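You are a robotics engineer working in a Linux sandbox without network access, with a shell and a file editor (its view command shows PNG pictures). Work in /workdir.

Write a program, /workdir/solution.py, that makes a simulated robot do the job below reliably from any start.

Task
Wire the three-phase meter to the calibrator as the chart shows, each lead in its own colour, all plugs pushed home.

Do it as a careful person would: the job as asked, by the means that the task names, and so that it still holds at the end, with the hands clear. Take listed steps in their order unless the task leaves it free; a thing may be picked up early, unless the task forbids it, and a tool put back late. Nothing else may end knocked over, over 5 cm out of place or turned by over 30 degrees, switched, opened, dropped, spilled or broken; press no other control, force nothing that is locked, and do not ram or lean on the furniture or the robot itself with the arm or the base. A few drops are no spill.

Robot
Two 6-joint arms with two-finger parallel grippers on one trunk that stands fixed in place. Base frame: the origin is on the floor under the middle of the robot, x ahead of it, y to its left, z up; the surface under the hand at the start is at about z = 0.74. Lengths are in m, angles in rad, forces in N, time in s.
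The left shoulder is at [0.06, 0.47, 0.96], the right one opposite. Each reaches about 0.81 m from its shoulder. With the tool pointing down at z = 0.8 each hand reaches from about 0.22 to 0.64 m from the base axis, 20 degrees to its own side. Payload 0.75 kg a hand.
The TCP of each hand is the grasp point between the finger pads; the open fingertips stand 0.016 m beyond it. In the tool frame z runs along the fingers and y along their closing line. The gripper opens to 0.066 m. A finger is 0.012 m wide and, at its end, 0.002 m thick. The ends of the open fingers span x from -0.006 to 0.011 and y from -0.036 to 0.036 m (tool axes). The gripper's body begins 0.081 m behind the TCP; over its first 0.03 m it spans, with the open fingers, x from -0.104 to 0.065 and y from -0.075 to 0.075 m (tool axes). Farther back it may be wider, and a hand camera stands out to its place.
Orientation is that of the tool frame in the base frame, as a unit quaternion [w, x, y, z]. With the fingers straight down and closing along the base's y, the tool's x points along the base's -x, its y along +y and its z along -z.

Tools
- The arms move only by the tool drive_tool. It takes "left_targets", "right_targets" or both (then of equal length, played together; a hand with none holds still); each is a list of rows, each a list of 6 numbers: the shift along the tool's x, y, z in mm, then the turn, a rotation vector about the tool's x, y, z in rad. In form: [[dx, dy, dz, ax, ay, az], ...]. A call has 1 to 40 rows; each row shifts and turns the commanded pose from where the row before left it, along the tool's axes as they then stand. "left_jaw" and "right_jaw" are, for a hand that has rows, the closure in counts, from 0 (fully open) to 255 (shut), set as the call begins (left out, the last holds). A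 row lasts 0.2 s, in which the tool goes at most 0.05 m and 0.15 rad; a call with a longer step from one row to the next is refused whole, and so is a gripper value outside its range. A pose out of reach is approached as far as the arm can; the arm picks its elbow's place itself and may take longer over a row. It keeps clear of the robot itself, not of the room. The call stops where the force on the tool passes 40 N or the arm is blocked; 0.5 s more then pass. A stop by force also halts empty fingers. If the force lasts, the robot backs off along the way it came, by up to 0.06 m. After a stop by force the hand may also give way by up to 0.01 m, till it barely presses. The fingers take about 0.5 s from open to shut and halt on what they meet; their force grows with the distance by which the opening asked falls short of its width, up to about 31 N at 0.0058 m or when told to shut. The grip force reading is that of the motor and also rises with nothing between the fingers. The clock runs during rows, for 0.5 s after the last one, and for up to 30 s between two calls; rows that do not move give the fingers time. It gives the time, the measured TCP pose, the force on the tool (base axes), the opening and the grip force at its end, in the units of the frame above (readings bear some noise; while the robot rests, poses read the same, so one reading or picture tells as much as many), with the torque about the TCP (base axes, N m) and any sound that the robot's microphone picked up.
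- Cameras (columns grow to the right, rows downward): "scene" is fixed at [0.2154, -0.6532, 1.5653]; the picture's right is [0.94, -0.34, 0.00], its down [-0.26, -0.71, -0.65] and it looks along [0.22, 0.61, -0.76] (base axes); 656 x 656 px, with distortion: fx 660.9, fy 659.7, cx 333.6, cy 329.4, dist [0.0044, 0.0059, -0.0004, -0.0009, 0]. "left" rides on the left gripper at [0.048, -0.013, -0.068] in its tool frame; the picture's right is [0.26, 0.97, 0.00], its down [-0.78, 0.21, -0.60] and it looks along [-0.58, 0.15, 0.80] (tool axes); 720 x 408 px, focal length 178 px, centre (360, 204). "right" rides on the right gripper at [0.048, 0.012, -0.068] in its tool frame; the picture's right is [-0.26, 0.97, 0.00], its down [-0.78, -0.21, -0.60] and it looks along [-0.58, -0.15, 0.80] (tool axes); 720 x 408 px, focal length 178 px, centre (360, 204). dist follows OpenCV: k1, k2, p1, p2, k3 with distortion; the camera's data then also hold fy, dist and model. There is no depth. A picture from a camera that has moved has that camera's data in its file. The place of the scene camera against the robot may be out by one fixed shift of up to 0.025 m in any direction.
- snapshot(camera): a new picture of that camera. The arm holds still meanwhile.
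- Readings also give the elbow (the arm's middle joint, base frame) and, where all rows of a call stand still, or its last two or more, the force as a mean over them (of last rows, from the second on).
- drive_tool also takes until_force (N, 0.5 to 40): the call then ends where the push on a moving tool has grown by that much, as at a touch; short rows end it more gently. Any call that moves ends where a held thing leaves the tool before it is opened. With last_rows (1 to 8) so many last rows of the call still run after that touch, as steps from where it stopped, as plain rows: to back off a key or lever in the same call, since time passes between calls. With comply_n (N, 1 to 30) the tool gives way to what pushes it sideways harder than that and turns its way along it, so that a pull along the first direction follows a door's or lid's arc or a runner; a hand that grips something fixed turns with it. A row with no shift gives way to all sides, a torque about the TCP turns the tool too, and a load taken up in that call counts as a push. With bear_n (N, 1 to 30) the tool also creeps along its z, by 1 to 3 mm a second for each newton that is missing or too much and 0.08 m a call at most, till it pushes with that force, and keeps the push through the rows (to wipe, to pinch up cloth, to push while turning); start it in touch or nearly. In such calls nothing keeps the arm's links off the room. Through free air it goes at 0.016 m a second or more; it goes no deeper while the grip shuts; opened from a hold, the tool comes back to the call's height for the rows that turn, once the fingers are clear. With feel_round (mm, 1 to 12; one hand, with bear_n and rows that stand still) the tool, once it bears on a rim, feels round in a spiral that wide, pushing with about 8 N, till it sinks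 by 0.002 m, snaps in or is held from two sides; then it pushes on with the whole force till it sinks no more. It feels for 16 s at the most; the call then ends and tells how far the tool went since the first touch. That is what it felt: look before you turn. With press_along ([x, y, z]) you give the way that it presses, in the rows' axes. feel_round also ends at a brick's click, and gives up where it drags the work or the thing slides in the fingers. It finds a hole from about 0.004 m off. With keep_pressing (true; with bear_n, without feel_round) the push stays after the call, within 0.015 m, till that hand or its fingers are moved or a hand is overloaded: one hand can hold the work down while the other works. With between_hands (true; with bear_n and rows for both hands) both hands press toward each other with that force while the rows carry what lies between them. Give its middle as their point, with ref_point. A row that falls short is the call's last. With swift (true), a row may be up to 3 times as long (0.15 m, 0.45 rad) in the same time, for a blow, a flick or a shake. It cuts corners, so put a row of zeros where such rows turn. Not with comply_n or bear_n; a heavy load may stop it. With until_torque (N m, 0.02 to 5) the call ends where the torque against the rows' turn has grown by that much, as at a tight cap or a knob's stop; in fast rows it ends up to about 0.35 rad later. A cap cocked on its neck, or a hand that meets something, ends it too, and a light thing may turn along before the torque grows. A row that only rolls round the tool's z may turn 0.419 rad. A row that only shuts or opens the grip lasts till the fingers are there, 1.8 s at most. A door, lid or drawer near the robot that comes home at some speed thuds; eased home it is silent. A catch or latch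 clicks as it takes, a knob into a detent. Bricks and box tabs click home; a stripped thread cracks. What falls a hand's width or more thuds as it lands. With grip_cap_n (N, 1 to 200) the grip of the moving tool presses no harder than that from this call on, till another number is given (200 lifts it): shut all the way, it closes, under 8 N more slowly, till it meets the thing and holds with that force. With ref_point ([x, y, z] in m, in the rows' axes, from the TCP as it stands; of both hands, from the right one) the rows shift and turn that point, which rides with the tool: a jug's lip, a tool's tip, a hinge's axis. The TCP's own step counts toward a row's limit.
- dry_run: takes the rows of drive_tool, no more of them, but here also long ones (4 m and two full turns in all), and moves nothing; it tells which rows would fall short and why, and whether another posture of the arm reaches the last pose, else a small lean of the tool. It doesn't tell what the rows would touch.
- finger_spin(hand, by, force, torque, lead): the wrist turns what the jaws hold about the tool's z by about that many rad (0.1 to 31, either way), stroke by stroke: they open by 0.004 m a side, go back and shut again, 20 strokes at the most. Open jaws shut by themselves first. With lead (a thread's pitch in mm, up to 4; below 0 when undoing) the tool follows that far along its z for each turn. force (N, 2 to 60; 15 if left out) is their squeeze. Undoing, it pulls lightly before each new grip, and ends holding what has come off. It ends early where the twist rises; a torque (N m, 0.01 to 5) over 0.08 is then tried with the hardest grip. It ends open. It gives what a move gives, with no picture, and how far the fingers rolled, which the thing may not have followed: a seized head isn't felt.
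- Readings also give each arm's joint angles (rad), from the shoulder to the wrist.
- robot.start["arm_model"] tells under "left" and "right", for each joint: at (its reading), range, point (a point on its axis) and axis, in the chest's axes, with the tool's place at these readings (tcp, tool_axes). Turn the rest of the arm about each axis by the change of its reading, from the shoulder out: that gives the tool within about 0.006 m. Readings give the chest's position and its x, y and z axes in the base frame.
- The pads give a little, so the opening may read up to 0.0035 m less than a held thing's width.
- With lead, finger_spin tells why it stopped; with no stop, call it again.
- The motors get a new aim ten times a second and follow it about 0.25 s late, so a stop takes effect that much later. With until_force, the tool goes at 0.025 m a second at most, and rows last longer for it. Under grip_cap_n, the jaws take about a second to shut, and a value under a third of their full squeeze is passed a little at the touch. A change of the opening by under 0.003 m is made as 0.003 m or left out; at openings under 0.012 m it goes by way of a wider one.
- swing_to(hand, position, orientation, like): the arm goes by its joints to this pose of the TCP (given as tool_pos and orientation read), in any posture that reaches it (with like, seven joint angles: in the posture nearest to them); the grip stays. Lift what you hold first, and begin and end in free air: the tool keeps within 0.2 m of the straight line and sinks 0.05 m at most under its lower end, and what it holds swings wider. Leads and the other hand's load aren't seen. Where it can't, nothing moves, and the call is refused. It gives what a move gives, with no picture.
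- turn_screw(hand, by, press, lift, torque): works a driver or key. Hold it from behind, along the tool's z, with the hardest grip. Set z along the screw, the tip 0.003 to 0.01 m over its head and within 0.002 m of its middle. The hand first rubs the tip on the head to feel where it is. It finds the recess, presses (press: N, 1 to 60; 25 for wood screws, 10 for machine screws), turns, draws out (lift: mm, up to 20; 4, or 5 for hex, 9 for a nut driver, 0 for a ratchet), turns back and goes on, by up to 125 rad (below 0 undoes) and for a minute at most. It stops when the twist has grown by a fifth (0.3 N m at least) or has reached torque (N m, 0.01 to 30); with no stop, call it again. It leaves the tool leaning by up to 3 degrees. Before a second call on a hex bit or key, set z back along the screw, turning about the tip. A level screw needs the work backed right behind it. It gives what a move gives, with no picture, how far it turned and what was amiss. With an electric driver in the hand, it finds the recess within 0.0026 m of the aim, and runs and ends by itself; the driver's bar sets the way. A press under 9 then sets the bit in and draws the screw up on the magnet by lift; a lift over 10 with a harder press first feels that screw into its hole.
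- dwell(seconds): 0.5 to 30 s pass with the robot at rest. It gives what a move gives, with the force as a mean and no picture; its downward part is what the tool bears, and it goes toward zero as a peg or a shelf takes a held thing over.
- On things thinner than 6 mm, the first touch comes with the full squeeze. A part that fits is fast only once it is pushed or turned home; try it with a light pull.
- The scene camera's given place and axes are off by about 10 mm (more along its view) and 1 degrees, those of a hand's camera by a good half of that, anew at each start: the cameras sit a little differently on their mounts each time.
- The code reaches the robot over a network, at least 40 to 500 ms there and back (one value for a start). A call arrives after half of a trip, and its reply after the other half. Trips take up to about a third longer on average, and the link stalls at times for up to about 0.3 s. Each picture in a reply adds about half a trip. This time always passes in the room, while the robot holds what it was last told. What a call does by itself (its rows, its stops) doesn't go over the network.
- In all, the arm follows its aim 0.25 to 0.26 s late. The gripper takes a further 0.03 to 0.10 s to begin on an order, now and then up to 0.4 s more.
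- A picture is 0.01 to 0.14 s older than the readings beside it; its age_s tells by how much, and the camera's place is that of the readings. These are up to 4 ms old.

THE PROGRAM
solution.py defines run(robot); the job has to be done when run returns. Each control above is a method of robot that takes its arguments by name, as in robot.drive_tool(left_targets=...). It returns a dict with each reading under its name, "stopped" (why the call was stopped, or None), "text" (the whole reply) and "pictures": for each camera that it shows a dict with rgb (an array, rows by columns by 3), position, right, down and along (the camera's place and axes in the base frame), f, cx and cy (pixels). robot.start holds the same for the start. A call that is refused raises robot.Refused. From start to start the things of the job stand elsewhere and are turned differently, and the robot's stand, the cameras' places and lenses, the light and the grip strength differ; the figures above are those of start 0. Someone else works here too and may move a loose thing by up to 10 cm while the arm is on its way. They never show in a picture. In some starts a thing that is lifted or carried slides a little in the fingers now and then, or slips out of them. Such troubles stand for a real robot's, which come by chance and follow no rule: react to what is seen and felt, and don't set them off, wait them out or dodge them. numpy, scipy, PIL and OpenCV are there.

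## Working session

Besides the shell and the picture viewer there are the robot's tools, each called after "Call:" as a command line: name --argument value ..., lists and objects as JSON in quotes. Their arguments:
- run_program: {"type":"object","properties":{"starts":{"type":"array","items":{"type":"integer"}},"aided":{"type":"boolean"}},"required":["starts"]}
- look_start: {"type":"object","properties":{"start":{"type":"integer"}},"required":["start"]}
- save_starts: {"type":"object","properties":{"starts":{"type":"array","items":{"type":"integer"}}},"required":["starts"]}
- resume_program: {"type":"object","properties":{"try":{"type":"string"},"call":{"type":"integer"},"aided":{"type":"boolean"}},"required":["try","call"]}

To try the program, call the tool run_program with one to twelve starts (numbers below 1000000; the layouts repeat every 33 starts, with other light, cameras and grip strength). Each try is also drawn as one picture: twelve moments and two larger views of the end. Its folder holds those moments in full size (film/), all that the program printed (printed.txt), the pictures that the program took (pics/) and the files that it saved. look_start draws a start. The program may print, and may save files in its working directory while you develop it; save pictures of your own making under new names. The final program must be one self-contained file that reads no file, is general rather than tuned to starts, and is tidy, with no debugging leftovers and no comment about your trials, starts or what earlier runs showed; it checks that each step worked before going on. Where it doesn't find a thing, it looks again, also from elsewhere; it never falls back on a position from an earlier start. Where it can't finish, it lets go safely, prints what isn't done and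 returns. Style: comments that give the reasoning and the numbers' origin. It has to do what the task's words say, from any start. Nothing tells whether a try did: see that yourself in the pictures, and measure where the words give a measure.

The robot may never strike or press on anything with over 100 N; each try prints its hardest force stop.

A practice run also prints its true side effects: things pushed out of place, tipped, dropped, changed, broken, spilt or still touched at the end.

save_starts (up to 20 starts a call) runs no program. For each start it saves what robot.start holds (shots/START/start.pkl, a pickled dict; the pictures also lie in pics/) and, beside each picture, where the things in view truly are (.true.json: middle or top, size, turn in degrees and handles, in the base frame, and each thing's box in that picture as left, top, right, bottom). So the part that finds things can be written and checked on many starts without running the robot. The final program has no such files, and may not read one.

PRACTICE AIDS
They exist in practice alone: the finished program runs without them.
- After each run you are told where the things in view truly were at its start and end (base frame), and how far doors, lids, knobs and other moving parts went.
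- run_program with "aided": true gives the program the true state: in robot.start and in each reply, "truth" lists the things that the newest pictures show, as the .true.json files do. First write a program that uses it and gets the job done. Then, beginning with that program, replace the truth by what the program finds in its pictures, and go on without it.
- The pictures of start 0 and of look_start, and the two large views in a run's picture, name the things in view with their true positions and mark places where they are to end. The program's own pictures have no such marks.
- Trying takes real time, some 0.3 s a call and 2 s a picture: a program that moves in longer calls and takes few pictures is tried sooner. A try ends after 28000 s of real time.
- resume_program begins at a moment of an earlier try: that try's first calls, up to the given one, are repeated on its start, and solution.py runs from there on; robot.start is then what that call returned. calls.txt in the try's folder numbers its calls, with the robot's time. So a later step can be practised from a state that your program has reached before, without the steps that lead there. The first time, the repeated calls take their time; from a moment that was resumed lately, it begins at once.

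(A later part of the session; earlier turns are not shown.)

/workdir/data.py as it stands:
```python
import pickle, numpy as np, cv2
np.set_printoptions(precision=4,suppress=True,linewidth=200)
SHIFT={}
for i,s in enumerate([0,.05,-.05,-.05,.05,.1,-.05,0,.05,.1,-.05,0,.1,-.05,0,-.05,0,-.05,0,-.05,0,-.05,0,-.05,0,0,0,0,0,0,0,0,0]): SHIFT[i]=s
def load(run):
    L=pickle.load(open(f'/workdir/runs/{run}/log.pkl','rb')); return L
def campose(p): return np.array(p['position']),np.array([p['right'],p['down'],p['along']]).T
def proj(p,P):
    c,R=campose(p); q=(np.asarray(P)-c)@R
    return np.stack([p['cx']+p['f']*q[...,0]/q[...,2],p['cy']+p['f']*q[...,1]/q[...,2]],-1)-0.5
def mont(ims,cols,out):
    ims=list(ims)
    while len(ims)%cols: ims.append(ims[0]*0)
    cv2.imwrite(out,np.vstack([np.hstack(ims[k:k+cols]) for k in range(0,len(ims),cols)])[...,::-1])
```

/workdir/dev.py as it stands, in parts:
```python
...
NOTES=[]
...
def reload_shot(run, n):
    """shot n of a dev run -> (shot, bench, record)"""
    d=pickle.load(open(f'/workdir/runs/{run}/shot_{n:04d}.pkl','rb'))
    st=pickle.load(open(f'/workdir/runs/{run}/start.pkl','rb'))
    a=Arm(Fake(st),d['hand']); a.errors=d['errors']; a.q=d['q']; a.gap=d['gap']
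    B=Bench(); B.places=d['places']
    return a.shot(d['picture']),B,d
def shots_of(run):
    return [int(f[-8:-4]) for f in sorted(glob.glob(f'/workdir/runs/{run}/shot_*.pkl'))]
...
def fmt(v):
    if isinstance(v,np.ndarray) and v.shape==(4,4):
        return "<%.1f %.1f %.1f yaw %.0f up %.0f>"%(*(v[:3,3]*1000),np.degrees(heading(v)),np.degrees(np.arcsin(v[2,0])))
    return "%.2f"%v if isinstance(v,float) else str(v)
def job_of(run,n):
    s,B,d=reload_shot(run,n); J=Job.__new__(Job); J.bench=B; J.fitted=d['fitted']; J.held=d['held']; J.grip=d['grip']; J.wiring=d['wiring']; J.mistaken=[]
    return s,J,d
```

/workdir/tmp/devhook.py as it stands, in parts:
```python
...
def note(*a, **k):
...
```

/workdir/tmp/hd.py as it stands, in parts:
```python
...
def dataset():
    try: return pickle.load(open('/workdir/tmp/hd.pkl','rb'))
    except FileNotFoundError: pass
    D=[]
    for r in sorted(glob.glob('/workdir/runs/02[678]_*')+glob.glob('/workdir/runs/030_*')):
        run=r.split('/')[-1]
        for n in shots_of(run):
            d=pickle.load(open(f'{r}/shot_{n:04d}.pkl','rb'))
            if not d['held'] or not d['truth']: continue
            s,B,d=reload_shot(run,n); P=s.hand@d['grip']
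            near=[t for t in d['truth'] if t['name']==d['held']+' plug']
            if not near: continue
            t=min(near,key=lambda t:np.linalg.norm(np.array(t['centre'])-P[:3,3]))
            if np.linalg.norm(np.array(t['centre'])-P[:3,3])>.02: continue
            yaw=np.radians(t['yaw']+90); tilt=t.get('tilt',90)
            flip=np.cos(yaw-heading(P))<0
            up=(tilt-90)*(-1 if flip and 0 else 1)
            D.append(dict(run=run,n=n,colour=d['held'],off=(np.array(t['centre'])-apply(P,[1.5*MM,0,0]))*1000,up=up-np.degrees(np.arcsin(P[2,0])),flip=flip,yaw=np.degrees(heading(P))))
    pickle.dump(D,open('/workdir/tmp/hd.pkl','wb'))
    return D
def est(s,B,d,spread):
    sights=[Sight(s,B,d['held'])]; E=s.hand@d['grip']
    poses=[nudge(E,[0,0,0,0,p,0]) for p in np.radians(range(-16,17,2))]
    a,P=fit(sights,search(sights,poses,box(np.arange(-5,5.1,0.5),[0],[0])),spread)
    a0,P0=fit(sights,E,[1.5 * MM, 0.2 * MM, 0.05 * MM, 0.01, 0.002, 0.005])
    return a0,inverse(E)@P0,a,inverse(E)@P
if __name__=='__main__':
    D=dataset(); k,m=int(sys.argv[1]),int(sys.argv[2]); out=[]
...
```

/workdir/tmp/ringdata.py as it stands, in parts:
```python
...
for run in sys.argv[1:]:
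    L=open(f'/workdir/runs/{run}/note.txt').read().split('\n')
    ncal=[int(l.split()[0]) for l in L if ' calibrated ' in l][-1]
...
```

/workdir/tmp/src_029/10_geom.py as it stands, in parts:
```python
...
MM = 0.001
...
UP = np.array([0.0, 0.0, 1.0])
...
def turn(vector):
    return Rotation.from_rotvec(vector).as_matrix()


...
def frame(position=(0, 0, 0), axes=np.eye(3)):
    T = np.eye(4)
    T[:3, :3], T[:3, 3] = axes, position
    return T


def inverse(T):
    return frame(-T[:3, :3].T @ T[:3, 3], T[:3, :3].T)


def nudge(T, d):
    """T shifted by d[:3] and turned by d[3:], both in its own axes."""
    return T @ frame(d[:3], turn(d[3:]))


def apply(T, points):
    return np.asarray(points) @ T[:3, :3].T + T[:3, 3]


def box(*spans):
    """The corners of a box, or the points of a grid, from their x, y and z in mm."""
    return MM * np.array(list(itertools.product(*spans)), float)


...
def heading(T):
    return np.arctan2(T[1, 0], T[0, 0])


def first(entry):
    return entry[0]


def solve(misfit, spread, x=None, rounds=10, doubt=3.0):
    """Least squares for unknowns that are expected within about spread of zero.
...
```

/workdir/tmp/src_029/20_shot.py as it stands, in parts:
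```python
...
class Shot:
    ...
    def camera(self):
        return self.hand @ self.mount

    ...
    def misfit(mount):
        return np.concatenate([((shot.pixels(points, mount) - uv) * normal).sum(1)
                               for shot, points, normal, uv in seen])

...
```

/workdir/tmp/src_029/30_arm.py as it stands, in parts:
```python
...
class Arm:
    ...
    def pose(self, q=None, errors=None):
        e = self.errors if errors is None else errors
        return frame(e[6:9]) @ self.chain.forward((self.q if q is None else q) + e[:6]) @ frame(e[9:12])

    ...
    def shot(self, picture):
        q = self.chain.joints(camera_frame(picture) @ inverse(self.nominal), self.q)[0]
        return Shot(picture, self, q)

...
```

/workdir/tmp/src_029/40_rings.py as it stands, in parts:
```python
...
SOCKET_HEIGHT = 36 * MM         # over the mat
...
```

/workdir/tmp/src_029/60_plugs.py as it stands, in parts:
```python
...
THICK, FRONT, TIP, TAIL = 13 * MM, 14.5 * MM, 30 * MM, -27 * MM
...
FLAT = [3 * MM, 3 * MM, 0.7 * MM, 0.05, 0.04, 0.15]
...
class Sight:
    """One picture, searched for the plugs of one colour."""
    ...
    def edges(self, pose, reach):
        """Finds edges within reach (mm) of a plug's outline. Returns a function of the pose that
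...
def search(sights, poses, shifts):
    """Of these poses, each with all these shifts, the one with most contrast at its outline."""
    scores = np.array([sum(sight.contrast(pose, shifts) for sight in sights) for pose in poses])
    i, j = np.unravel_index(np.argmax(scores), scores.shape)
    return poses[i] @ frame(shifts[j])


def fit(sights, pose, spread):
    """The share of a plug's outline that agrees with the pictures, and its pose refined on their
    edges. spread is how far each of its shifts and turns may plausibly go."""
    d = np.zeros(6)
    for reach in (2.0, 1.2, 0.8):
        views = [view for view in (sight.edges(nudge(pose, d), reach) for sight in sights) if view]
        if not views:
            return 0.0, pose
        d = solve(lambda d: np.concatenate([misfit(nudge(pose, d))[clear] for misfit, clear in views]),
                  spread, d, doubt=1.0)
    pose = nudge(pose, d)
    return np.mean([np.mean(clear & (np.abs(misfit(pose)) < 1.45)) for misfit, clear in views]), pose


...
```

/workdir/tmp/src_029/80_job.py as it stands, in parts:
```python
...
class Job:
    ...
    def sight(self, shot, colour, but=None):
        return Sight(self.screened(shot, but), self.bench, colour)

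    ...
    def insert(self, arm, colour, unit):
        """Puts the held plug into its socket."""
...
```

```bash
cd /workdir/tmp; cat > hd3.py <<'E'
from hd import *
D=sorted(pickle.load(open('hd_0.pkl','rb'))+pickle.load(open('hd_1.pkl','rb')),key=lambda o:(o['run'],o['n']))
R=[]
for o in D:
    if abs(o['yaw'])>3 or o['flip']: continue
    s,B,d=reload_shot(o['run'],o['n']); E=s.hand@d['grip']
    if E[2,3]<B.mat+0.03: continue
    dz=B.mat+SOCKET_HEIGHT-0.7837
    tz=apply(E,[1.5*MM,0,0])[2]+o['off'][2]*MM+28.5*MM*np.sin(np.radians(o['up'])+np.arcsin(E[2,0]))+dz
    R.append((o['run'],o['n'],o['colour'],o['up'],*[1000*(tz-apply(E@T,[TIP,0,0])[2]) for T in (o['e'][1],o['e'][3])],o['off'][2]+dz*1000))
A=np.array([r[3:] for r in R])
def st(v): return 'mean %.2f sd %.2f p90 %.2f max %.1f'%(v.mean(),v.std(),np.percentile(np.abs(v),90),np.abs(v).max())
for name,m in (('all',np.ones(len(A),bool)),('not15',np.array([r[0]!='030_start15' for r in R]))):
    a=A[m]; print(name,len(a),'\n current',st(a[:,1]),'\n free',st(a[:,2]),'\n half',st((a[:,1]+a[:,2])/2),'\n centre',st(a[:,3]),'corr',np.corrcoef(a[:,0],a[:,3])[0,1])
for run in sorted({r[0] for r in R}):
    a=A[[r[0]==run for r in R]]; print(run,len(a),a.mean(0).round(1),a.std(0).round(1))
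E
python hd3.py
```

```text
all 222 
 current mean 1.01 sd 1.67 p90 2.73 max 10.7 
 free mean 0.40 sd 1.40 p90 2.04 max 9.9 
 half mean 0.70 sd 1.29 p90 2.23 max 6.8 
 centre mean 0.19 sd 1.17 p90 2.01 max 4.1 corr -0.4003788972006538
not15 180 
 current mean 0.86 sd 1.13 p90 2.50 max 4.3 
 free mean 0.41 sd 1.42 p90 1.95 max 9.9 
 half mean 0.64 sd 1.07 p90 2.00 max 6.1 
 centre mean 0.41 sd 0.95 p90 1.76 max 4.1 corr -0.21213399676847478
026_start0 3 [0.5 0.5 0.8 0.2] [0.4 0.3 0.2 0.5]
026_start1 18 [1.3 1.5 0.5 0.9] [1.  1.  1.3 0.9]
026_start3 7 [0.2 1.1 1.6 1. ] [0.8 0.6 0.9 0.9]
026_start5 9 [0.7 1.  0.6 0.7] [0.9 0.9 0.6 0.5]
027_start2 10 [0.2 0.6 0.4 0.5] [1.  0.6 0.8 0.5]
027_start4 10 [0.4 0.3 0.3 0.1] [1.  0.6 0.6 0.8]
027_start7 11 [ 1.5  0.6  0.4 -0.2] [1.2 0.6 1.1 0.6]
027_start9 11 [1.8 1.  0.3 0. ] [1.4 1.1 1.8 0.7]
028_start11 10 [1.5 2.  1.5 1.3] [1.3 1.3 0.8 0.9]
028_start12 10 [ 2.4  0.9  0.2 -0.2] [4.  1.  1.5 1.5]
028_start6 10 [1.1 0.6 1.1 0.1] [0.8 0.6 0.8 0.7]
028_start8 10 [ 1.7  1.2 -0.3  0.3] [1.9 1.6 3.3 1.2]
030_start10 20 [-0.6  0.1 -0.3  0.4] [1.7 1.1 1.1 0.8]
030_start15 42 [ 4.8  1.6  0.3 -0.7] [6.5 3.  1.3 1.5]
030_start331 21 [0.8 1.  0.3 0.6] [1.1 1.1 1.3 1. ]
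030_start467 20 [0.9 0.7 0.4 0.2] [1.2 1.2 1.  0.8]
```

```bash
cd /workdir/tmp; cat >> hd3.py <<'E'
AG=np.array([(o['e'][0],o['e'][2]) for r in R for o in D if (o['run'],o['n'])==r[:2]]); g=AG[:,1]-AG[:,0]
for name,w in (('gate0',(g>0)*1.),('gate.05',(g>.05)*1.),('gate.1',(g>.1)*1.),('ramp',np.clip(g/0.15,0,1)),('ramp2',np.clip((g+.05)/0.15,0,1)),('ramp3',np.clip((g+.05)/0.25,0,1)),('half0',(g>-0.02)*(0.5+0.5*(g>0.1)))):
    v=A[:,1]+w*(A[:,2]-A[:,1]); print(name,st(v),'| not15',st(v[m]))
E
python hd3.py | tail -7
```

```text
gate0 mean 0.55 sd 1.23 p90 2.15 max 4.3 | not15 mean 0.59 sd 1.20 p90 2.01 max 4.3
gate.05 mean 0.58 sd 1.21 p90 2.15 max 4.3 | not15 mean 0.60 sd 1.22 p90 2.18 max 4.3
gate.1 mean 0.72 sd 1.35 p90 2.16 max 10.7 | not15 mean 0.72 sd 1.15 p90 2.28 max 4.3
ramp mean 0.64 sd 1.16 p90 2.05 max 6.1 | not15 mean 0.67 sd 1.08 p90 2.05 max 4.3
ramp2 mean 0.56 sd 1.14 p90 2.15 max 4.0 | not15 mean 0.59 sd 1.13 p90 2.06 max 4.0
ramp3 mean 0.64 sd 1.14 p90 2.03 max 6.4 | not15 mean 0.66 sd 1.05 p90 1.99 max 4.1
half0 mean 0.60 sd 1.14 p90 2.09 max 6.8 | not15 mean 0.62 sd 1.04 p90 2.01 max 3.7
```

```bash
cd /workdir/tmp; cat > pk.py <<'E'
import sys,re
sys.path.insert(0,'/workdir')
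from dev import *
def pose_of(t):
    v=np.array(t.replace('|',' ').split(),float); return frame(v[:3]/1000,turn(np.radians(v[3:])))
def dataset():
    D=[]
    for r in sorted(glob.glob('/workdir/runs/02[678]_*')+glob.glob('/workdir/runs/030_*')):
        run=r.split('/')[-1]; ns=shots_of(run); loc=[]
        for l in open(r+'/note.txt'):
            w=l.split()
            if len(w)<3: continue
            P=re.findall(r'<([^>]*)>',l)
            if w[2]=='locate': loc.append((int(w[0]),P))
            if w[2]=='step':
                m=[n for n,Q in loc if P[0] in Q]; cur=(m[-1],pose_of(P[0])) if m else None
            if w[2]=='close' and cur:
                n=int(w[0]); k=max(i for i,x in enumerate(ns) if x<=cur[0])
                d=pickle.load(open(f'{r}/shot_{n:04d}.pkl','rb')); C=pose_of(P[0])
                near=[t for t in d['truth'] if t['name']==w[3]+' plug']
                if not near: continue
                t=min(near,key=lambda t:np.linalg.norm(np.array(t['centre'])-C[:3,3]))
                if np.linalg.norm(np.array(t['centre'])-C[:3,3])>.02: continue
                D.append(dict(run=run,shots=(n,ns[k-1],ns[k]),colour=w[3],guess=cur[1],old=C,z=t['centre'][2],up=t.get('tilt',90)-90,t=t))
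    return D
def sights_of(o):
    out=[]
    for n in o['shots']:
        s,J,d=job_of(o['run'],n); out.append(J.sight(s,o['colour']))
    return out
def up(T): return np.degrees(np.arcsin(T[2,0]))
if __name__=='__main__':
    D=dataset(); pickle.dump(D,open('pk.pkl','wb')); print(len(D))
    for o in D:
        B=reload_shot(o['run'],o['shots'][0])[1]
        h=(o['old'][2,3]-B.mat-THICK/2)*1000
        if abs(o['up'])>0 or o['z']>.7545 or abs(up(o['old']))>3.5: print(o['run'],o['shots'],o['colour'],'truth z %.0f up %.0f'%((o['z']-.754)*1000,o['up']),'est %.1f %.1f'%(h,up(o['old'])),'yaw %.0f'%np.degrees(heading(o['old'])),o['t']['yaw'])
E
python pk.py
```

```text
167
027_start2 (274, 268, 270) red truth z 1 up 0 est 0.3 -0.8 yaw -29 -119.0
027_start2 (360, 354, 356) blue truth z 3 up -10 est 1.7 -8.9 yaw -56 -146.0
027_start4 (211, 205, 207) green truth z 1 up -2 est 0.2 -1.1 yaw -34 -124.0
027_start4 (353, 347, 349) blue truth z 1 up -4 est 0.4 -1.9 yaw 2 -89.0
027_start4 (521, 516, 518) black truth z 2 up -6 est 0.4 -6.2 yaw 105 15.0
027_start7 (128, 122, 124) yellow truth z 1 up 0 est -0.1 -0.5 yaw -0 -91.0
027_start7 (216, 210, 212) green truth z 1 up -1 est 1.0 -3.5 yaw -8 -98.0
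027_start7 (391, 385, 387) blue truth z 1 up -4 est 2.0 -5.9 yaw 5 -84.0
027_start9 (212, 206, 208) green truth z 1 up -1 est -0.0 -2.7 yaw -26 -116.0
027_start9 (361, 355, 357) blue truth z 3 up -10 est 1.7 -10.0 yaw -16 -106.0
027_start9 (509, 504, 506) black truth z 2 up -6 est 2.5 -5.0 yaw 88 -1.0
028_start11 (407, 399, 401) blue truth z 1 up -4 est -0.1 -3.7 yaw -1 -91.0
028_start12 (221, 213, 215) green truth z 1 up -2 est -0.7 -0.1 yaw -15 -105.0
028_start12 (382, 374, 376) blue truth z 2 up -6 est -0.0 -3.7 yaw -10 -100.0
028_start12 (528, 521, 523) black truth z 2 up -5 est 1.7 -5.7 yaw 95 6.0
028_start6 (373, 365, 367) blue truth z 3 up -4 est 1.8 -4.3 yaw -54 -144.0
028_start8 (225, 217, 219) green truth z 1 up -1 est -0.1 -2.2 yaw -24 -113.0
028_start8 (383, 375, 377) blue truth z 3 up -11 est 2.2 -11.0 yaw -30 -119.0
028_start8 (533, 526, 528) black truth z 1 up -2 est 0.8 -2.3 yaw 95 5.0
030_start10 (180, 165, 167) green truth z 0 up 0 est -0.4 3.6 yaw 19 -71.0
030_start10 (214, 207, 209) green truth z 1 up -1 est 0.8 -1.7 yaw 8 -81.0
030_start10 (408, 400, 402) blue truth z 2 up -8 est 1.7 -7.3 yaw -34 -123.0
030_start15 (196, 183, 185) green truth z 0 up 0 est -1.1 4.1 yaw 20 -71.0
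030_start15 (329, 321, 323) red truth z 1 up 0 est 2.8 -0.6 yaw -36 -128.0
030_start15 (401, 390, 392) blue truth z 0 up 0 est -0.7 4.4 yaw 40 -51.0
030_start15 (436, 428, 430) blue truth z 2 up -9 est 1.0 -5.7 yaw -41 -132.0
030_start15 (536, 529, 531) black truth z 0 up 0 est 1.7 -3.6 yaw 0 -90.0
030_start15 (644, 637, 639) black truth z 2 up -5 est 3.6 -6.5 yaw -16 -106.0
030_start15 (713, 705, 707) black truth z 4 up -16 est 5.0 -13.0 yaw 125 -148.0
030_start331 (229, 221, 223) green truth z 1 up -2 est -0.3 -2.5 yaw -31 -120.0
030_start331 (330, 322, 324) red truth z 3 up -9 est 2.0 -8.7 yaw -46 -136.0
030_start331 (427, 419, 421) blue truth z 3 up -10 est 1.7 -10.6 yaw -34 -124.0
030_start331 (587, 580, 582) black truth z 1 up -3 est 1.7 -3.0 yaw 93 3.0
030_start467 (229, 221, 223) green truth z 1 up -2 est -0.1 -2.3 yaw -25 -115.0
030_start467 (398, 390, 392) blue truth z 1 up -4 est 0.2 -4.3 yaw -8 -98.0
030_start467 (555, 548, 550) black truth z 2 up -6 est 1.0 -5.3 yaw 97 7.0
```

```bash
cd /workdir/tmp; cat > pk2.py <<'E'
from pk import *
def fit2(sights, pose, spread, sig):
    spread=np.r_[spread,[sig]*(2*len(sights)-2)]
    d = np.zeros(len(spread))
    def poses(d):
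        return [frame((*s,0))@nudge(pose,d[:6]) for s in np.r_[0,0,d[6:]].reshape(-1,2)]
    for reach in (2.0, 1.2, 0.8):
        views = [(k,view) for k,view in enumerate(sight.edges(P, reach) for sight,P in zip(sights,poses(d))) if view]
        if not views: return 0.0, pose
        def mis(d):
            P=poses(d); return np.concatenate([misfit(P[k])[clear] for k,(misfit, clear) in views])
        d = solve(mis, spread, d, doubt=1.0)
    P=poses(d)
    return np.mean([np.mean(clear & (np.abs(misfit(P[k])) < 1.45)) for k,(misfit, clear) in views]), P[0]
V={'a':(FLAT,1e-6),'b':(FLAT,.15*MM),'c':(FLAT,.3*MM),'d':([3*MM,3*MM,.3*MM,.02,.04,.15],.3*MM),'e':([3*MM,3*MM,.3*MM,.02,.02,.15],.3*MM),'f':([3*MM,3*MM,.3*MM,.02,.02,.15],.15*MM)}
if __name__=='__main__':
    D=pickle.load(open('pk.pkl','rb')); k=int(sys.argv[1]); out=[]
    for o in D[k::2]:
        S_=sights_of(o); mat=S_[0].bench.mat; eye=S_[0].shot.camera[:3,3]; P=o['old']
        level=frame(eye+(P[:3,3]-eye)*(eye[2]-mat-THICK/2)/(eye[2]-P[2,3]),turn(heading(P)*UP))
        start=search(S_,[level],box(range(-3,4),range(-2,3),[0])); o['mat']=mat
        o['r']={n:fit2(S_,start,*v) for n,v in V.items()}; o['r']['old']=(0,P); out.append(o)
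    pickle.dump(out,open(f'pk_{k}.pkl','wb'))
E
cat > pk3.py <<'E'
from pk import *
D=pickle.load(open('pk_0.pkl','rb'))+pickle.load(open('pk_1.pkl','rb'))
def st(v): return 'mean %5.2f sd %.2f p90 %.2f max %.1f'%(v.mean(),v.std(),np.percentile(np.abs(v),90),np.abs(v).max())
for sel,f in (('flat',lambda o:o['up']==0),('tipped',lambda o:o['up']!=0),('15',lambda o:o['run']=='030_start15')):
  for n in D[0]['r']:
    E=np.array([((o['r'][n][1][2,3]-o['mat']-THICK/2-(o['z']-.7541))*1000,up(o['r'][n][1])-o['up'],o['r'][n][0]) for o in D if f(o)])
    print(sel,n,len(E),'z',st(E[:,0]),'| pitch',st(E[:,1]),'| tip',st(E[:,0]+E[:,1]*.5),'agree %.2f'%E[:,2].mean())
E
export OMP_NUM_THREADS=1; time (python pk2.py 0 & python pk2.py 1; wait); python pk3.py
```

```text
flat a 138 z mean  0.18 sd 0.67 p90 1.12 max 2.4 | pitch mean -0.46 sd 1.26 p90 2.35 max 4.3 | tip mean -0.05 sd 0.75 p90 1.27 max 2.1 agree 0.93
flat b 138 z mean  0.11 sd 0.62 p90 1.12 max 2.3 | pitch mean -0.39 sd 0.99 p90 1.78 max 3.5 | tip mean -0.08 sd 0.72 p90 1.27 max 1.8 agree 0.94
flat c 138 z mean  0.01 sd 0.57 p90 0.96 max 1.7 | pitch mean -0.27 sd 0.78 p90 1.28 max 2.7 | tip mean -0.13 sd 0.69 p90 1.20 max 2.1 agree 0.95
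flat d 138 z mean  0.03 sd 0.29 p90 0.47 max 1.0 | pitch mean -0.31 sd 0.84 p90 1.45 max 2.7 | tip mean -0.13 sd 0.56 p90 1.00 max 1.7 agree 0.95
flat e 138 z mean  0.02 sd 0.30 p90 0.47 max 1.0 | pitch mean -0.23 sd 0.56 p90 0.97 max 2.0 | tip mean -0.09 sd 0.46 p90 0.82 max 1.4 agree 0.95
flat f 138 z mean  0.08 sd 0.35 p90 0.58 max 1.3 | pitch mean -0.32 sd 0.71 p90 1.26 max 2.2 | tip mean -0.08 sd 0.48 p90 0.84 max 1.5 agree 0.94
flat old 138 z mean  0.18 sd 0.68 p90 1.10 max 2.4 | pitch mean -0.46 sd 1.26 p90 2.11 max 4.4 | tip mean -0.05 sd 0.76 p90 1.28 max 2.1 agree 0.00
tipped a 29 z mean -0.61 sd 0.81 p90 1.46 max 2.0 | pitch mean  0.46 sd 2.34 p90 2.42 max 10.9 | tip mean -0.38 sd 1.20 p90 1.61 max 4.4 agree 0.91
tipped b 29 z mean -0.85 sd 0.82 p90 1.70 max 2.0 | pitch mean  0.76 sd 2.34 p90 1.98 max 11.9 | tip mean -0.47 sd 1.25 p90 1.66 max 4.6 agree 0.92
tipped c 29 z mean -1.15 sd 0.82 p90 1.96 max 2.6 | pitch mean  1.15 sd 2.35 p90 2.07 max 12.7 | tip mean -0.57 sd 1.29 p90 1.72 max 4.8 agree 0.93
tipped d 29 z mean -1.43 sd 0.77 p90 2.57 max 2.8 | pitch mean  1.31 sd 2.92 p90 2.18 max 15.9 | tip mean -0.77 sd 1.33 p90 1.93 max 5.3 agree 0.93
tipped e 29 z mean -1.49 sd 0.82 p90 2.67 max 3.0 | pitch mean  2.67 sd 3.14 p90 5.25 max 16.0 | tip mean -0.15 sd 1.26 p90 1.36 max 5.4 agree 0.91
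tipped f 29 z mean -1.27 sd 0.84 p90 2.41 max 2.7 | pitch mean  2.37 sd 3.28 p90 4.92 max 16.1 | tip mean -0.08 sd 1.31 p90 1.45 max 5.6 agree 0.89
tipped old 29 z mean -0.54 sd 0.86 p90 1.49 max 1.9 | pitch mean  0.16 sd 1.37 p90 2.31 max 3.3 | tip mean -0.46 sd 0.97 p90 1.56 max 2.5 agree 0.00
15 a 15 z mean  0.52 sd 1.20 p90 1.92 max 2.4 | pitch mean  1.09 sd 3.49 p90 4.20 max 10.9 | tip mean  1.06 sd 1.02 p90 1.72 max 4.4 agree 0.84
15 b 15 z mean  0.54 sd 1.07 p90 1.77 max 2.3 | pitch mean  0.85 sd 3.46 p90 3.25 max 11.9 | tip mean  0.97 sd 1.08 p90 1.49 max 4.6 agree 0.89
15 c 15 z mean  0.41 sd 0.91 p90 1.54 max 1.7 | pitch mean  0.93 sd 3.43 p90 2.59 max 12.7 | tip mean  0.87 sd 1.11 p90 1.18 max 4.8 agree 0.90
15 d 15 z mean -0.10 sd 0.88 p90 1.26 max 2.6 | pitch mean  1.09 sd 4.22 p90 2.66 max 15.9 | tip mean  0.44 sd 1.42 p90 1.26 max 5.3 agree 0.89
15 e 15 z mean -0.11 sd 0.89 p90 1.31 max 2.6 | pitch mean  1.51 sd 4.26 p90 4.40 max 16.0 | tip mean  0.64 sd 1.33 p90 1.24 max 5.4 agree 0.89
15 f 15 z mean -0.00 sd 0.91 p90 1.48 max 2.5 | pitch mean  1.34 sd 4.47 p90 4.88 max 16.1 | tip mean  0.67 sd 1.42 p90 1.46 max 5.6 agree 0.85
15 old 15 z mean  0.66 sd 1.14 p90 1.93 max 2.4 | pitch mean  0.59 sd 2.40 p90 3.88 max 4.4 | tip mean  0.96 sd 0.65 p90 1.71 max 2.5 agree 0.00
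real	0m27.289s
user	0m51.926s
sys	0m0.701s
```

```bash
cd /workdir/tmp; python - <<'E'
s=open('pk2.py').read()
s=s.replace("frame((*s,0))@nudge(pose,d[:6])","frame((*s,FRONT*abs(d[4])))@nudge(pose,d[:6])")
a=s.index("V={"); b=s.index("if __name__")
s=s[:a]+"V={'a':([3*MM,3*MM,.3*MM,.02,.04,.15],.15*MM),'b':([3*MM,3*MM,.3*MM,.02,.04,.15],.3*MM),'c':([3*MM,3*MM,.15*MM,.02,.04,.15],.3*MM),'d':([3*MM,3*MM,.15*MM,.02,.04,.15],.6*MM),'e':([3*MM,3*MM,.15*MM,.02,.025,.15],.3*MM),'f':([3*MM,3*MM,.15*MM,.02,.06,.15],.6*MM)}\n"+s[b:]
open('pk2.py','w').write(s)
E
export OMP_NUM_THREADS=1; time (python pk2.py 0 & python pk2.py 1; wait); python pk3.py
```

```text
flat a 138 z mean  0.21 sd 0.40 p90 0.74 max 1.8 | pitch mean -0.46 sd 0.99 p90 1.40 max 3.9 | tip mean -0.02 sd 0.47 p90 0.64 max 2.5 agree 0.94
flat b 138 z mean  0.13 sd 0.35 p90 0.58 max 1.3 | pitch mean -0.32 sd 0.81 p90 1.32 max 3.6 | tip mean -0.03 sd 0.45 p90 0.63 max 2.2 agree 0.95
flat c 138 z mean  0.21 sd 0.22 p90 0.46 max 1.0 | pitch mean -0.36 sd 0.82 p90 1.31 max 4.1 | tip mean  0.03 sd 0.40 p90 0.48 max 2.0 agree 0.94
flat d 138 z mean  0.16 sd 0.19 p90 0.39 max 0.9 | pitch mean -0.17 sd 0.70 p90 1.09 max 2.6 | tip mean  0.08 sd 0.39 p90 0.67 max 1.9 agree 0.95
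flat e 138 z mean  0.18 sd 0.21 p90 0.43 max 0.9 | pitch mean -0.30 sd 0.68 p90 1.03 max 3.6 | tip mean  0.03 sd 0.35 p90 0.41 max 1.7 agree 0.94
flat f 138 z mean  0.17 sd 0.21 p90 0.41 max 1.1 | pitch mean -0.18 sd 0.79 p90 1.14 max 3.6 | tip mean  0.08 sd 0.41 p90 0.71 max 2.2 agree 0.95
flat old 138 z mean  0.18 sd 0.68 p90 1.10 max 2.4 | pitch mean -0.46 sd 1.26 p90 2.11 max 4.4 | tip mean -0.05 sd 0.76 p90 1.28 max 2.1 agree 0.00
tipped a 29 z mean -0.54 sd 0.60 p90 1.16 max 1.6 | pitch mean  0.62 sd 1.80 p90 2.18 max 7.8 | tip mean -0.23 sd 0.83 p90 1.17 max 2.9 agree 0.92
tipped b 29 z mean -0.72 sd 0.54 p90 1.36 max 1.5 | pitch mean  1.03 sd 1.65 p90 2.08 max 8.1 | tip mean -0.21 sd 0.81 p90 1.15 max 2.9 agree 0.93
tipped c 29 z mean -0.63 sd 0.43 p90 1.09 max 1.7 | pitch mean  1.00 sd 1.59 p90 2.11 max 7.2 | tip mean -0.13 sd 0.70 p90 0.93 max 2.2 agree 0.92
tipped d 29 z mean -0.79 sd 0.44 p90 1.28 max 1.9 | pitch mean  1.50 sd 1.52 p90 2.53 max 7.8 | tip mean -0.04 sd 0.67 p90 0.91 max 2.3 agree 0.93
tipped e 29 z mean -0.89 sd 0.54 p90 1.56 max 2.2 | pitch mean  2.05 sd 2.24 p90 4.23 max 10.4 | tip mean  0.14 sd 0.84 p90 1.08 max 3.0 agree 0.91
tipped f 29 z mean -0.65 sd 0.42 p90 1.06 max 1.7 | pitch mean  0.94 sd 1.37 p90 1.95 max 6.7 | tip mean -0.17 sd 0.63 p90 0.93 max 2.0 agree 0.94
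tipped old 29 z mean -0.54 sd 0.86 p90 1.49 max 1.9 | pitch mean  0.16 sd 1.37 p90 2.31 max 3.3 | tip mean -0.46 sd 0.97 p90 1.56 max 2.5 agree 0.00
15 a 15 z mean  0.49 sd 0.68 p90 1.22 max 1.8 | pitch mean -0.31 sd 3.01 p90 3.83 max 7.8 | tip mean  0.34 sd 0.91 p90 1.33 max 2.9 agree 0.87
15 b 15 z mean  0.38 sd 0.60 p90 1.21 max 1.3 | pitch mean -0.10 sd 2.78 p90 3.40 max 8.1 | tip mean  0.33 sd 0.87 p90 1.28 max 2.9 agree 0.89
15 c 15 z mean  0.26 sd 0.55 p90 0.95 max 1.4 | pitch mean -0.27 sd 2.66 p90 3.63 max 7.2 | tip mean  0.13 sd 0.91 p90 1.60 max 2.2 agree 0.89
15 d 15 z mean  0.07 sd 0.56 p90 0.78 max 1.6 | pitch mean  0.29 sd 2.38 p90 2.59 max 7.8 | tip mean  0.21 sd 0.79 p90 1.32 max 2.3 agree 0.92
15 e 15 z mean  0.12 sd 0.73 p90 0.87 max 2.2 | pitch mean  0.28 sd 3.27 p90 3.95 max 10.4 | tip mean  0.25 sd 1.01 p90 1.51 max 3.0 agree 0.89
15 f 15 z mean  0.15 sd 0.53 p90 0.90 max 1.4 | pitch mean -0.02 sd 2.22 p90 3.32 max 6.7 | tip mean  0.14 sd 0.77 p90 1.41 max 2.0 agree 0.93
15 old 15 z mean  0.66 sd 1.14 p90 1.93 max 2.4 | pitch mean  0.59 sd 2.40 p90 3.88 max 4.4 | tip mean  0.96 sd 0.65 p90 1.71 max 2.5 agree 0.00
real	0m29.548s
user	0m56.966s
sys	0m0.790s
```

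```bash
cd /workdir/tmp; cat > pk4.py <<'E'
from pk import *
import hd
P=pickle.load(open('pk_0.pkl','rb'))+pickle.load(open('pk_1.pkl','rb'))
H=sorted(pickle.load(open('hd_0.pkl','rb'))+pickle.load(open('hd_1.pkl','rb')),key=lambda o:(o['run'],o['n']))
def st(v): return 'mean %5.2f sd %.2f p90 %.2f max %.1f'%(v.mean(),v.std(),np.percentile(np.abs(v),90),np.abs(v).max())
R={}
for p in P:
    for o in H:
        if o['run']==p['run'] and 0<o['n']-p['shots'][0]<13 and abs(o['yaw'])<3 and not o['flip']:
            s,B,d=reload_shot(o['run'],o['n']); E=s.hand@d['grip']
            if E[2,3]<B.mat+0.05 or abs(o['up'])>12: continue
            dz=B.mat+SOCKET_HEIGHT-0.7837
            cz=apply(E,[1.5*MM,0,0])[2]+o['off'][2]*MM+dz; pitch=np.radians(o['up'])+np.arcsin(E[2,0]); tz=cz+28.5*MM*np.sin(pitch)
            for n,(a,N) in p['r'].items():
                d_=inverse(p['old'])@N; E2=nudge(E,[d_[0,3],0,d_[2,3],0,-np.arcsin(d_[2,0]),0])
                sights=[Sight(s,B,d['held'])]; d2=dict(d,grip=inverse(s.hand)@E2)
                row=[1000*(cz-E2[2,3]),np.degrees(pitch)-up(E2),1000*(tz-apply(E2,[TIP,0,0])[2])]
                if n in('old','f','a'):
                    a0,T0,a1,T1=hd.est(s,B,d2,[1.5*MM,0.2*MM,0.3*MM,0.01,0.05,0.005]); w=np.clip((a1-a0+.05)/.15,0,1)
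                    t0,t1=(1000*(tz-apply(E2@T,[TIP,0,0])[2]) for T in(T0,T1)); row+=[t0+w*(t1-t0),t0+w/2*(t1-t0)]
                else: row+=[0,0]
                R.setdefault(n,[]).append(row)
            break
for n,v in R.items():
    v=np.array(v); print(n,len(v),'z',st(v[:,0]),'| pitch',st(v[:,1]),'| tip',st(v[:,2]),'\n     checked',st(v[:,3]),'half',st(v[:,4]))
E
python pk4.py
```

```text
a 121 z mean  0.27 sd 0.93 p90 1.51 max 2.6 | pitch mean  0.88 sd 1.59 p90 2.74 max 10.1 | tip mean  0.70 sd 1.05 p90 2.08 max 3.8 
     checked mean  0.62 sd 0.99 p90 1.82 max 3.9 half mean  0.66 sd 0.88 p90 1.82 max 3.9
b 121 z mean  0.37 sd 0.91 p90 1.55 max 2.6 | pitch mean  0.65 sd 1.44 p90 2.28 max 9.0 | tip mean  0.68 sd 1.04 p90 1.86 max 3.6 
     checked mean  0.00 sd 0.00 p90 0.00 max 0.0 half mean  0.00 sd 0.00 p90 0.00 max 0.0
c 121 z mean  0.29 sd 0.87 p90 1.65 max 2.4 | pitch mean  0.69 sd 1.48 p90 2.37 max 9.4 | tip mean  0.63 sd 1.05 p90 1.80 max 4.2 
     checked mean  0.00 sd 0.00 p90 0.00 max 0.0 half mean  0.00 sd 0.00 p90 0.00 max 0.0
d 121 z mean  0.36 sd 0.87 p90 1.56 max 2.4 | pitch mean  0.41 sd 1.38 p90 1.93 max 7.4 | tip mean  0.55 sd 1.02 p90 1.74 max 3.7 
     checked mean  0.00 sd 0.00 p90 0.00 max 0.0 half mean  0.00 sd 0.00 p90 0.00 max 0.0
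e 121 z mean  0.36 sd 0.90 p90 1.67 max 2.5 | pitch mean  0.42 sd 1.51 p90 2.47 max 8.4 | tip mean  0.56 sd 1.03 p90 1.76 max 3.9 
     checked mean  0.00 sd 0.00 p90 0.00 max 0.0 half mean  0.00 sd 0.00 p90 0.00 max 0.0
f 121 z mean  0.33 sd 0.86 p90 1.54 max 2.4 | pitch mean  0.52 sd 1.43 p90 2.11 max 7.8 | tip mean  0.58 sd 1.04 p90 1.75 max 3.8 
     checked mean  0.61 sd 0.98 p90 1.76 max 3.3 half mean  0.59 sd 0.87 p90 1.74 max 3.2
old 121 z mean  0.28 sd 1.09 p90 1.87 max 3.2 | pitch mean  0.94 sd 1.76 p90 3.07 max 9.4 | tip mean  0.75 sd 1.21 p90 2.48 max 4.3 
     checked mean  0.59 sd 1.18 p90 2.20 max 4.0 half mean  0.67 sd 1.05 p90 1.99 max 4.1
```

```bash
cd /workdir; grep -B12 -A6 "sits too badly" runs/029_start34/note.txt | cut -c1-170; grep -B5 -A1 "sits too badly" runs/030_start331/note.txt | cut -c1-170; grep -h " cost " runs/02[789]*/note.txt runs/030*/note.txt | awk '{print int($4/5)*5}' | sort -n | uniq -c
```

```text
247 451s locate 0.9846 <553.2 276.1 756.1 | -1.5 -0.2 -0.3> 0.8778 <553.2 275.9 756.3 | 63.5 -0.8 -0.3>
247 451s see red 0.9677 <553.5 304.2 755.5 | -1.3 0.8 0.4>
247 451s locate 0.9689 <553.4 304.0 756.2 | 2.4 0.8 0.1> 0.9161 <553.2 304.1 756.6 | 22.4 -0.0 0.4>
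247 451s found red <553.4 304.0 756.2 | 2.4 0.8 0.1> <553.2 276.1 756.1 | -1.5 -0.2 -0.3>
247 451s step red 1 <553.2 276.1 756.1 | -1.5 -0.2 -0.3> [6.12, 14.36, 8.15, 0.39] left True
250 461s track 1 [0 1 2] [ 0.56  0.61 -0.    3.06] [0.07 0.01 0.09]
250 461s ring red 1 0.9161
254 470s locate 0.942 <553.2 276.1 755.4 | -2.6 1.5 -0.1> 0.8488 <553.2 276.0 755.6 | 67.9 0.4 -0.8>
254 470s close red <553.2 276.1 755.4 | -2.6 1.5 -0.1> <0.0 0.0 -0.7 | -1.1 1.7 0.1> 0.913
255 475s cost 24.84
259 479s down [ 0.27 -0.72 -0.26] [-2.7  0.7  1.3] tilt/roll [-22.   0.]
260 480s shut 0.0118 <1.8 0.0 12.8 | -0.0 -156.5 -0.0>
261 482s TROUBLE the red plug sits too badly in the fingers
264 490s spot <430.3 -50.0 755.3 | 0.0 0.0 -40.0> 15.94 0
266 494s in hand red <2.1 -0.1 -0.0 | 0.1 -0.0 0.1> 0.7792 0.0118
268 497s laid red <431.7 -50.0 757.1 | -0.1 -0.2 -39.9> [ 0.3 -0.3  0.9]
271 502s checkpoint
273 506s see red 0.9383 <512.1 273.8 755.4 | -1.0 0.2 43.9>
275 509s locate 0.9691 <512.0 273.9 755.8 | -0.5 0.4 44.1> 0.9446 <511.7 273.8 757.5 | 1.5 -10.1 44.7>
266 516s cost 22.93
270 522s down [ 1.11 -0.08  0.57] [-3.6  1.2  1.1] tilt/roll [-22.   0.]
271 523s shut 0.0118 <0.8 0.0 13.3 | -0.0 -156.9 -0.0>
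271 523s ref
272 523s   truth held [5.9  1.59 0.07] -90 90 believed [-89.93  -1.35]
273 525s TROUBLE the red plug sits too badly in the fingers
276 533s   truth held [ 6.57  0.46 -1.77] -89 79 believed [-89.31 -12.56]
    221 0
     80 5
     52 10
      7 15
     14 20
      8 25
      3 30
```

```bash
cd /workdir
python - <<'E'
import re
p='src/60_plugs.py'; s=open(p).read()
a=s.index("def fit(sights"); 
s=s[:a]+'''def fit(sights, pose, spread, resting=False):
    """The share of a plug's outline that agrees with the pictures, and its pose refined on their
    edges. spread is how far each of its shifts and turns may plausibly go.

    A plug that rests on the mat gets higher only by tipping over an end of its body. Its height
    then needs no parallax, so the pictures may differ by the 0.6 mm that the arm is unsure."""
    spread = np.r_[spread, [0.6 * MM] * 2 * (len(sights) - 1) * resting]

    def poses(d):
        shifts = np.zeros((len(sights), 3))
        if resting:
            shifts[1:, :2], shifts[:, 2] = d[6:].reshape(-1, 2), FRONT * abs(d[4])
        return [frame(shift) @ nudge(pose, d[:6]) for shift in shifts]

    def misfits(d):
        return [(view[0](T), view[1]) for view, T in zip(views, poses(d)) if view]

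    d = np.zeros(len(spread))
    for reach in (2.0, 1.2, 0.8):
        views = [sight.edges(T, reach) for sight, T in zip(sights, poses(d))]
        if not any(views):
            return 0.0, pose
        d = solve(lambda d: np.concatenate([misfit[clear] for misfit, clear in misfits(d)]), spread, d, doubt=1.0)
    return np.mean([np.mean(clear & (np.abs(misfit) < 1.45)) for misfit, clear in misfits(d)]), poses(d)[0]


def locate(sights, pose):
    """(agreement, pose) of a plug in several pictures, given a pose that suits the first.

    Mostly it rests on the mat. On other leads it lies 4 mm or more higher, at a slope or rolled,
    which the first picture hardly shows: such poses are tried along its line of sight."""
    eye, mat = sights[0].shot.camera[:3, 3], sights[0].bench.mat

    def at(height):
        return eye + (pose[:3, 3] - eye) * (eye[2] - mat - THICK / 2 - height) / (eye[2] - pose[2, 3])

    level = frame(at(0), turn(heading(pose) * UP))
    start = search(sights, [level], box(range(-3, 4), range(-2, 3), [0]))
    low = fit(sights, start, [3 * MM, 3 * MM, 0.15 * MM, 0.02, 0.06, 0.15], resting=True)
    across = np.cross(level[:3, 0], eye - level[:3, 3])
    across /= np.linalg.norm(across)
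    poses = [frame(at(height * MM), turn(slope * across) @ level[:3, :3] @ turn([roll, 0, 0]))
             for height in range(0, 50, 3) for slope in np.radians(range(-30, 31, 10)) for roll in (0, np.pi / 4)]
    start = search(sights, poses, box((-3, -1.5, 0, 1.5, 3), (-1, 0, 1), [0]))
    high = fit(sights, start, [3 * MM, 3 * MM, 3 * MM, 0.3, 0.15, 0.15])
    note("locate", low[0], low[1], high[0], high[1])
    margin = -0.04 if high[1][2, 3] > low[1][2, 3] + 3 * MM else 0.08
    return high if high[0] > low[0] + margin else low
'''
open(p,'w').write(s)
E
cd tmp; cat > pk5.py <<'E'
from pk import *
import dev
D=pickle.load(open('pk.pkl','rb')); k=int(sys.argv[1]); out=[]
for o in D[k::2]:
    S_=sights_of(o); o['mat']=S_[0].bench.mat
    far=locate(S_[1:],o['guess']); r=locate(S_,search(S_[:1],[far[1]],box(range(-6,7),range(-4,5),[0]))); n=NOTES[-1]
    o['r']={'old':(0,o['old']),'f':r,'far':far}; out.append(o)
    if r[1] is not n[2] or far[1] is not NOTES[-2][2]: print(o['run'],o['shots'],o['colour'],o['z'],o['up'],[fmt(v) for v in n[1:]],[fmt(v) for v in NOTES[-2][1:]])
pickle.dump(out,open(f'pk_{k}.pkl','wb'))
E
export OMP_NUM_THREADS=1; time (python pk5.py 0 & python pk5.py 1; wait); python pk3.py
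```

```text
027_start9 (124, 118, 120) yellow 0.754 0 ['0.88', '<376.5 9.4 753.8 yaw 58 up -0>', '0.90', '<376.2 9.2 754.0 yaw 58 up 1>'] ['0.79', '<376.3 8.7 754.2 yaw 57 up -2>', '0.95', '<376.2 8.8 752.5 yaw 56 up -4>']
028_start11 (498, 491, 493) black 0.754 0 ['0.90', '<559.5 -421.6 759.0 yaw -1 up -1>', '0.99', '<560.1 -421.9 757.6 yaw -0 up -0>'] ['0.97', '<559.7 -421.9 758.8 yaw -0 up -0>', '1.00', '<560.0 -421.9 757.6 yaw -0 up 1>']
030_start10 (114, 107, 109) yellow 0.754 0 ['0.89', '<475.8 -283.9 750.8 yaw -62 up -0>', '0.88', '<475.7 -283.5 751.0 yaw -62 up 0>'] ['0.80', '<476.5 -282.8 751.0 yaw -60 up -1>', '0.97', '<475.9 -283.1 751.3 yaw -60 up -1>']
028_start8 (130, 122, 124) yellow 0.754 0 ['0.87', '<387.3 25.9 754.2 yaw 61 up -1>', '0.91', '<387.6 25.9 753.5 yaw 61 up -2>'] ['0.80', '<388.1 26.0 754.4 yaw 60 up -1>', '0.96', '<387.6 26.0 753.5 yaw 60 up -5>']
030_start331 (132, 124, 126) yellow 0.754 0 ['0.95', '<382.8 23.3 755.4 yaw 65 up 1>', '0.84', '<383.4 24.1 753.4 yaw 65 up 3>'] ['0.72', '<382.8 23.0 756.0 yaw 63 up -3>', '0.92', '<381.7 22.5 755.6 yaw 64 up -1>']
flat old 138 z mean  0.18 sd 0.68 p90 1.10 max 2.4 | pitch mean -0.46 sd 1.26 p90 2.11 max 4.4 | tip mean -0.05 sd 0.76 p90 1.28 max 2.1 agree 0.00
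flat f 138 z mean  0.16 sd 0.24 p90 0.44 max 1.2 | pitch mean -0.21 sd 0.80 p90 1.28 max 3.6 | tip mean  0.06 sd 0.43 p90 0.72 max 2.1 agree 0.95
flat far 138 z mean  0.24 sd 0.27 p90 0.59 max 1.1 | pitch mean  0.17 sd 1.08 p90 1.78 max 4.6 | tip mean  0.33 sd 0.68 p90 1.24 max 2.9 agree 0.97
tipped old 29 z mean -0.54 sd 0.86 p90 1.49 max 1.9 | pitch mean  0.16 sd 1.37 p90 2.31 max 3.3 | tip mean -0.46 sd 0.97 p90 1.56 max 2.5 agree 0.00
tipped f 29 z mean -0.66 sd 0.41 p90 1.03 max 1.7 | pitch mean  0.97 sd 1.25 p90 1.97 max 6.0 | tip mean -0.17 sd 0.61 p90 0.92 max 1.9 agree 0.94
tipped far 29 z mean -0.85 sd 0.61 p90 1.43 max 2.6 | pitch mean  1.97 sd 2.04 p90 3.60 max 10.6 | tip mean  0.13 sd 0.68 p90 0.88 max 2.7 agree 0.95
15 old 15 z mean  0.66 sd 1.14 p90 1.93 max 2.4 | pitch mean  0.59 sd 2.40 p90 3.88 max 4.4 | tip mean  0.96 sd 0.65 p90 1.71 max 2.5 agree 0.00
15 f 15 z mean  0.17 sd 0.50 p90 0.91 max 1.2 | pitch mean -0.07 sd 2.12 p90 3.32 max 6.0 | tip mean  0.13 sd 0.75 p90 1.39 max 1.8 agree 0.92
15 far 15 z mean  0.02 sd 0.85 p90 0.93 max 2.6 | pitch mean  0.99 sd 2.91 p90 2.58 max 10.6 | tip mean  0.52 sd 0.96 p90 1.60 max 2.7 agree 0.95
real	3m8.329s
user	6m1.809s
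sys	0m0.994s
```

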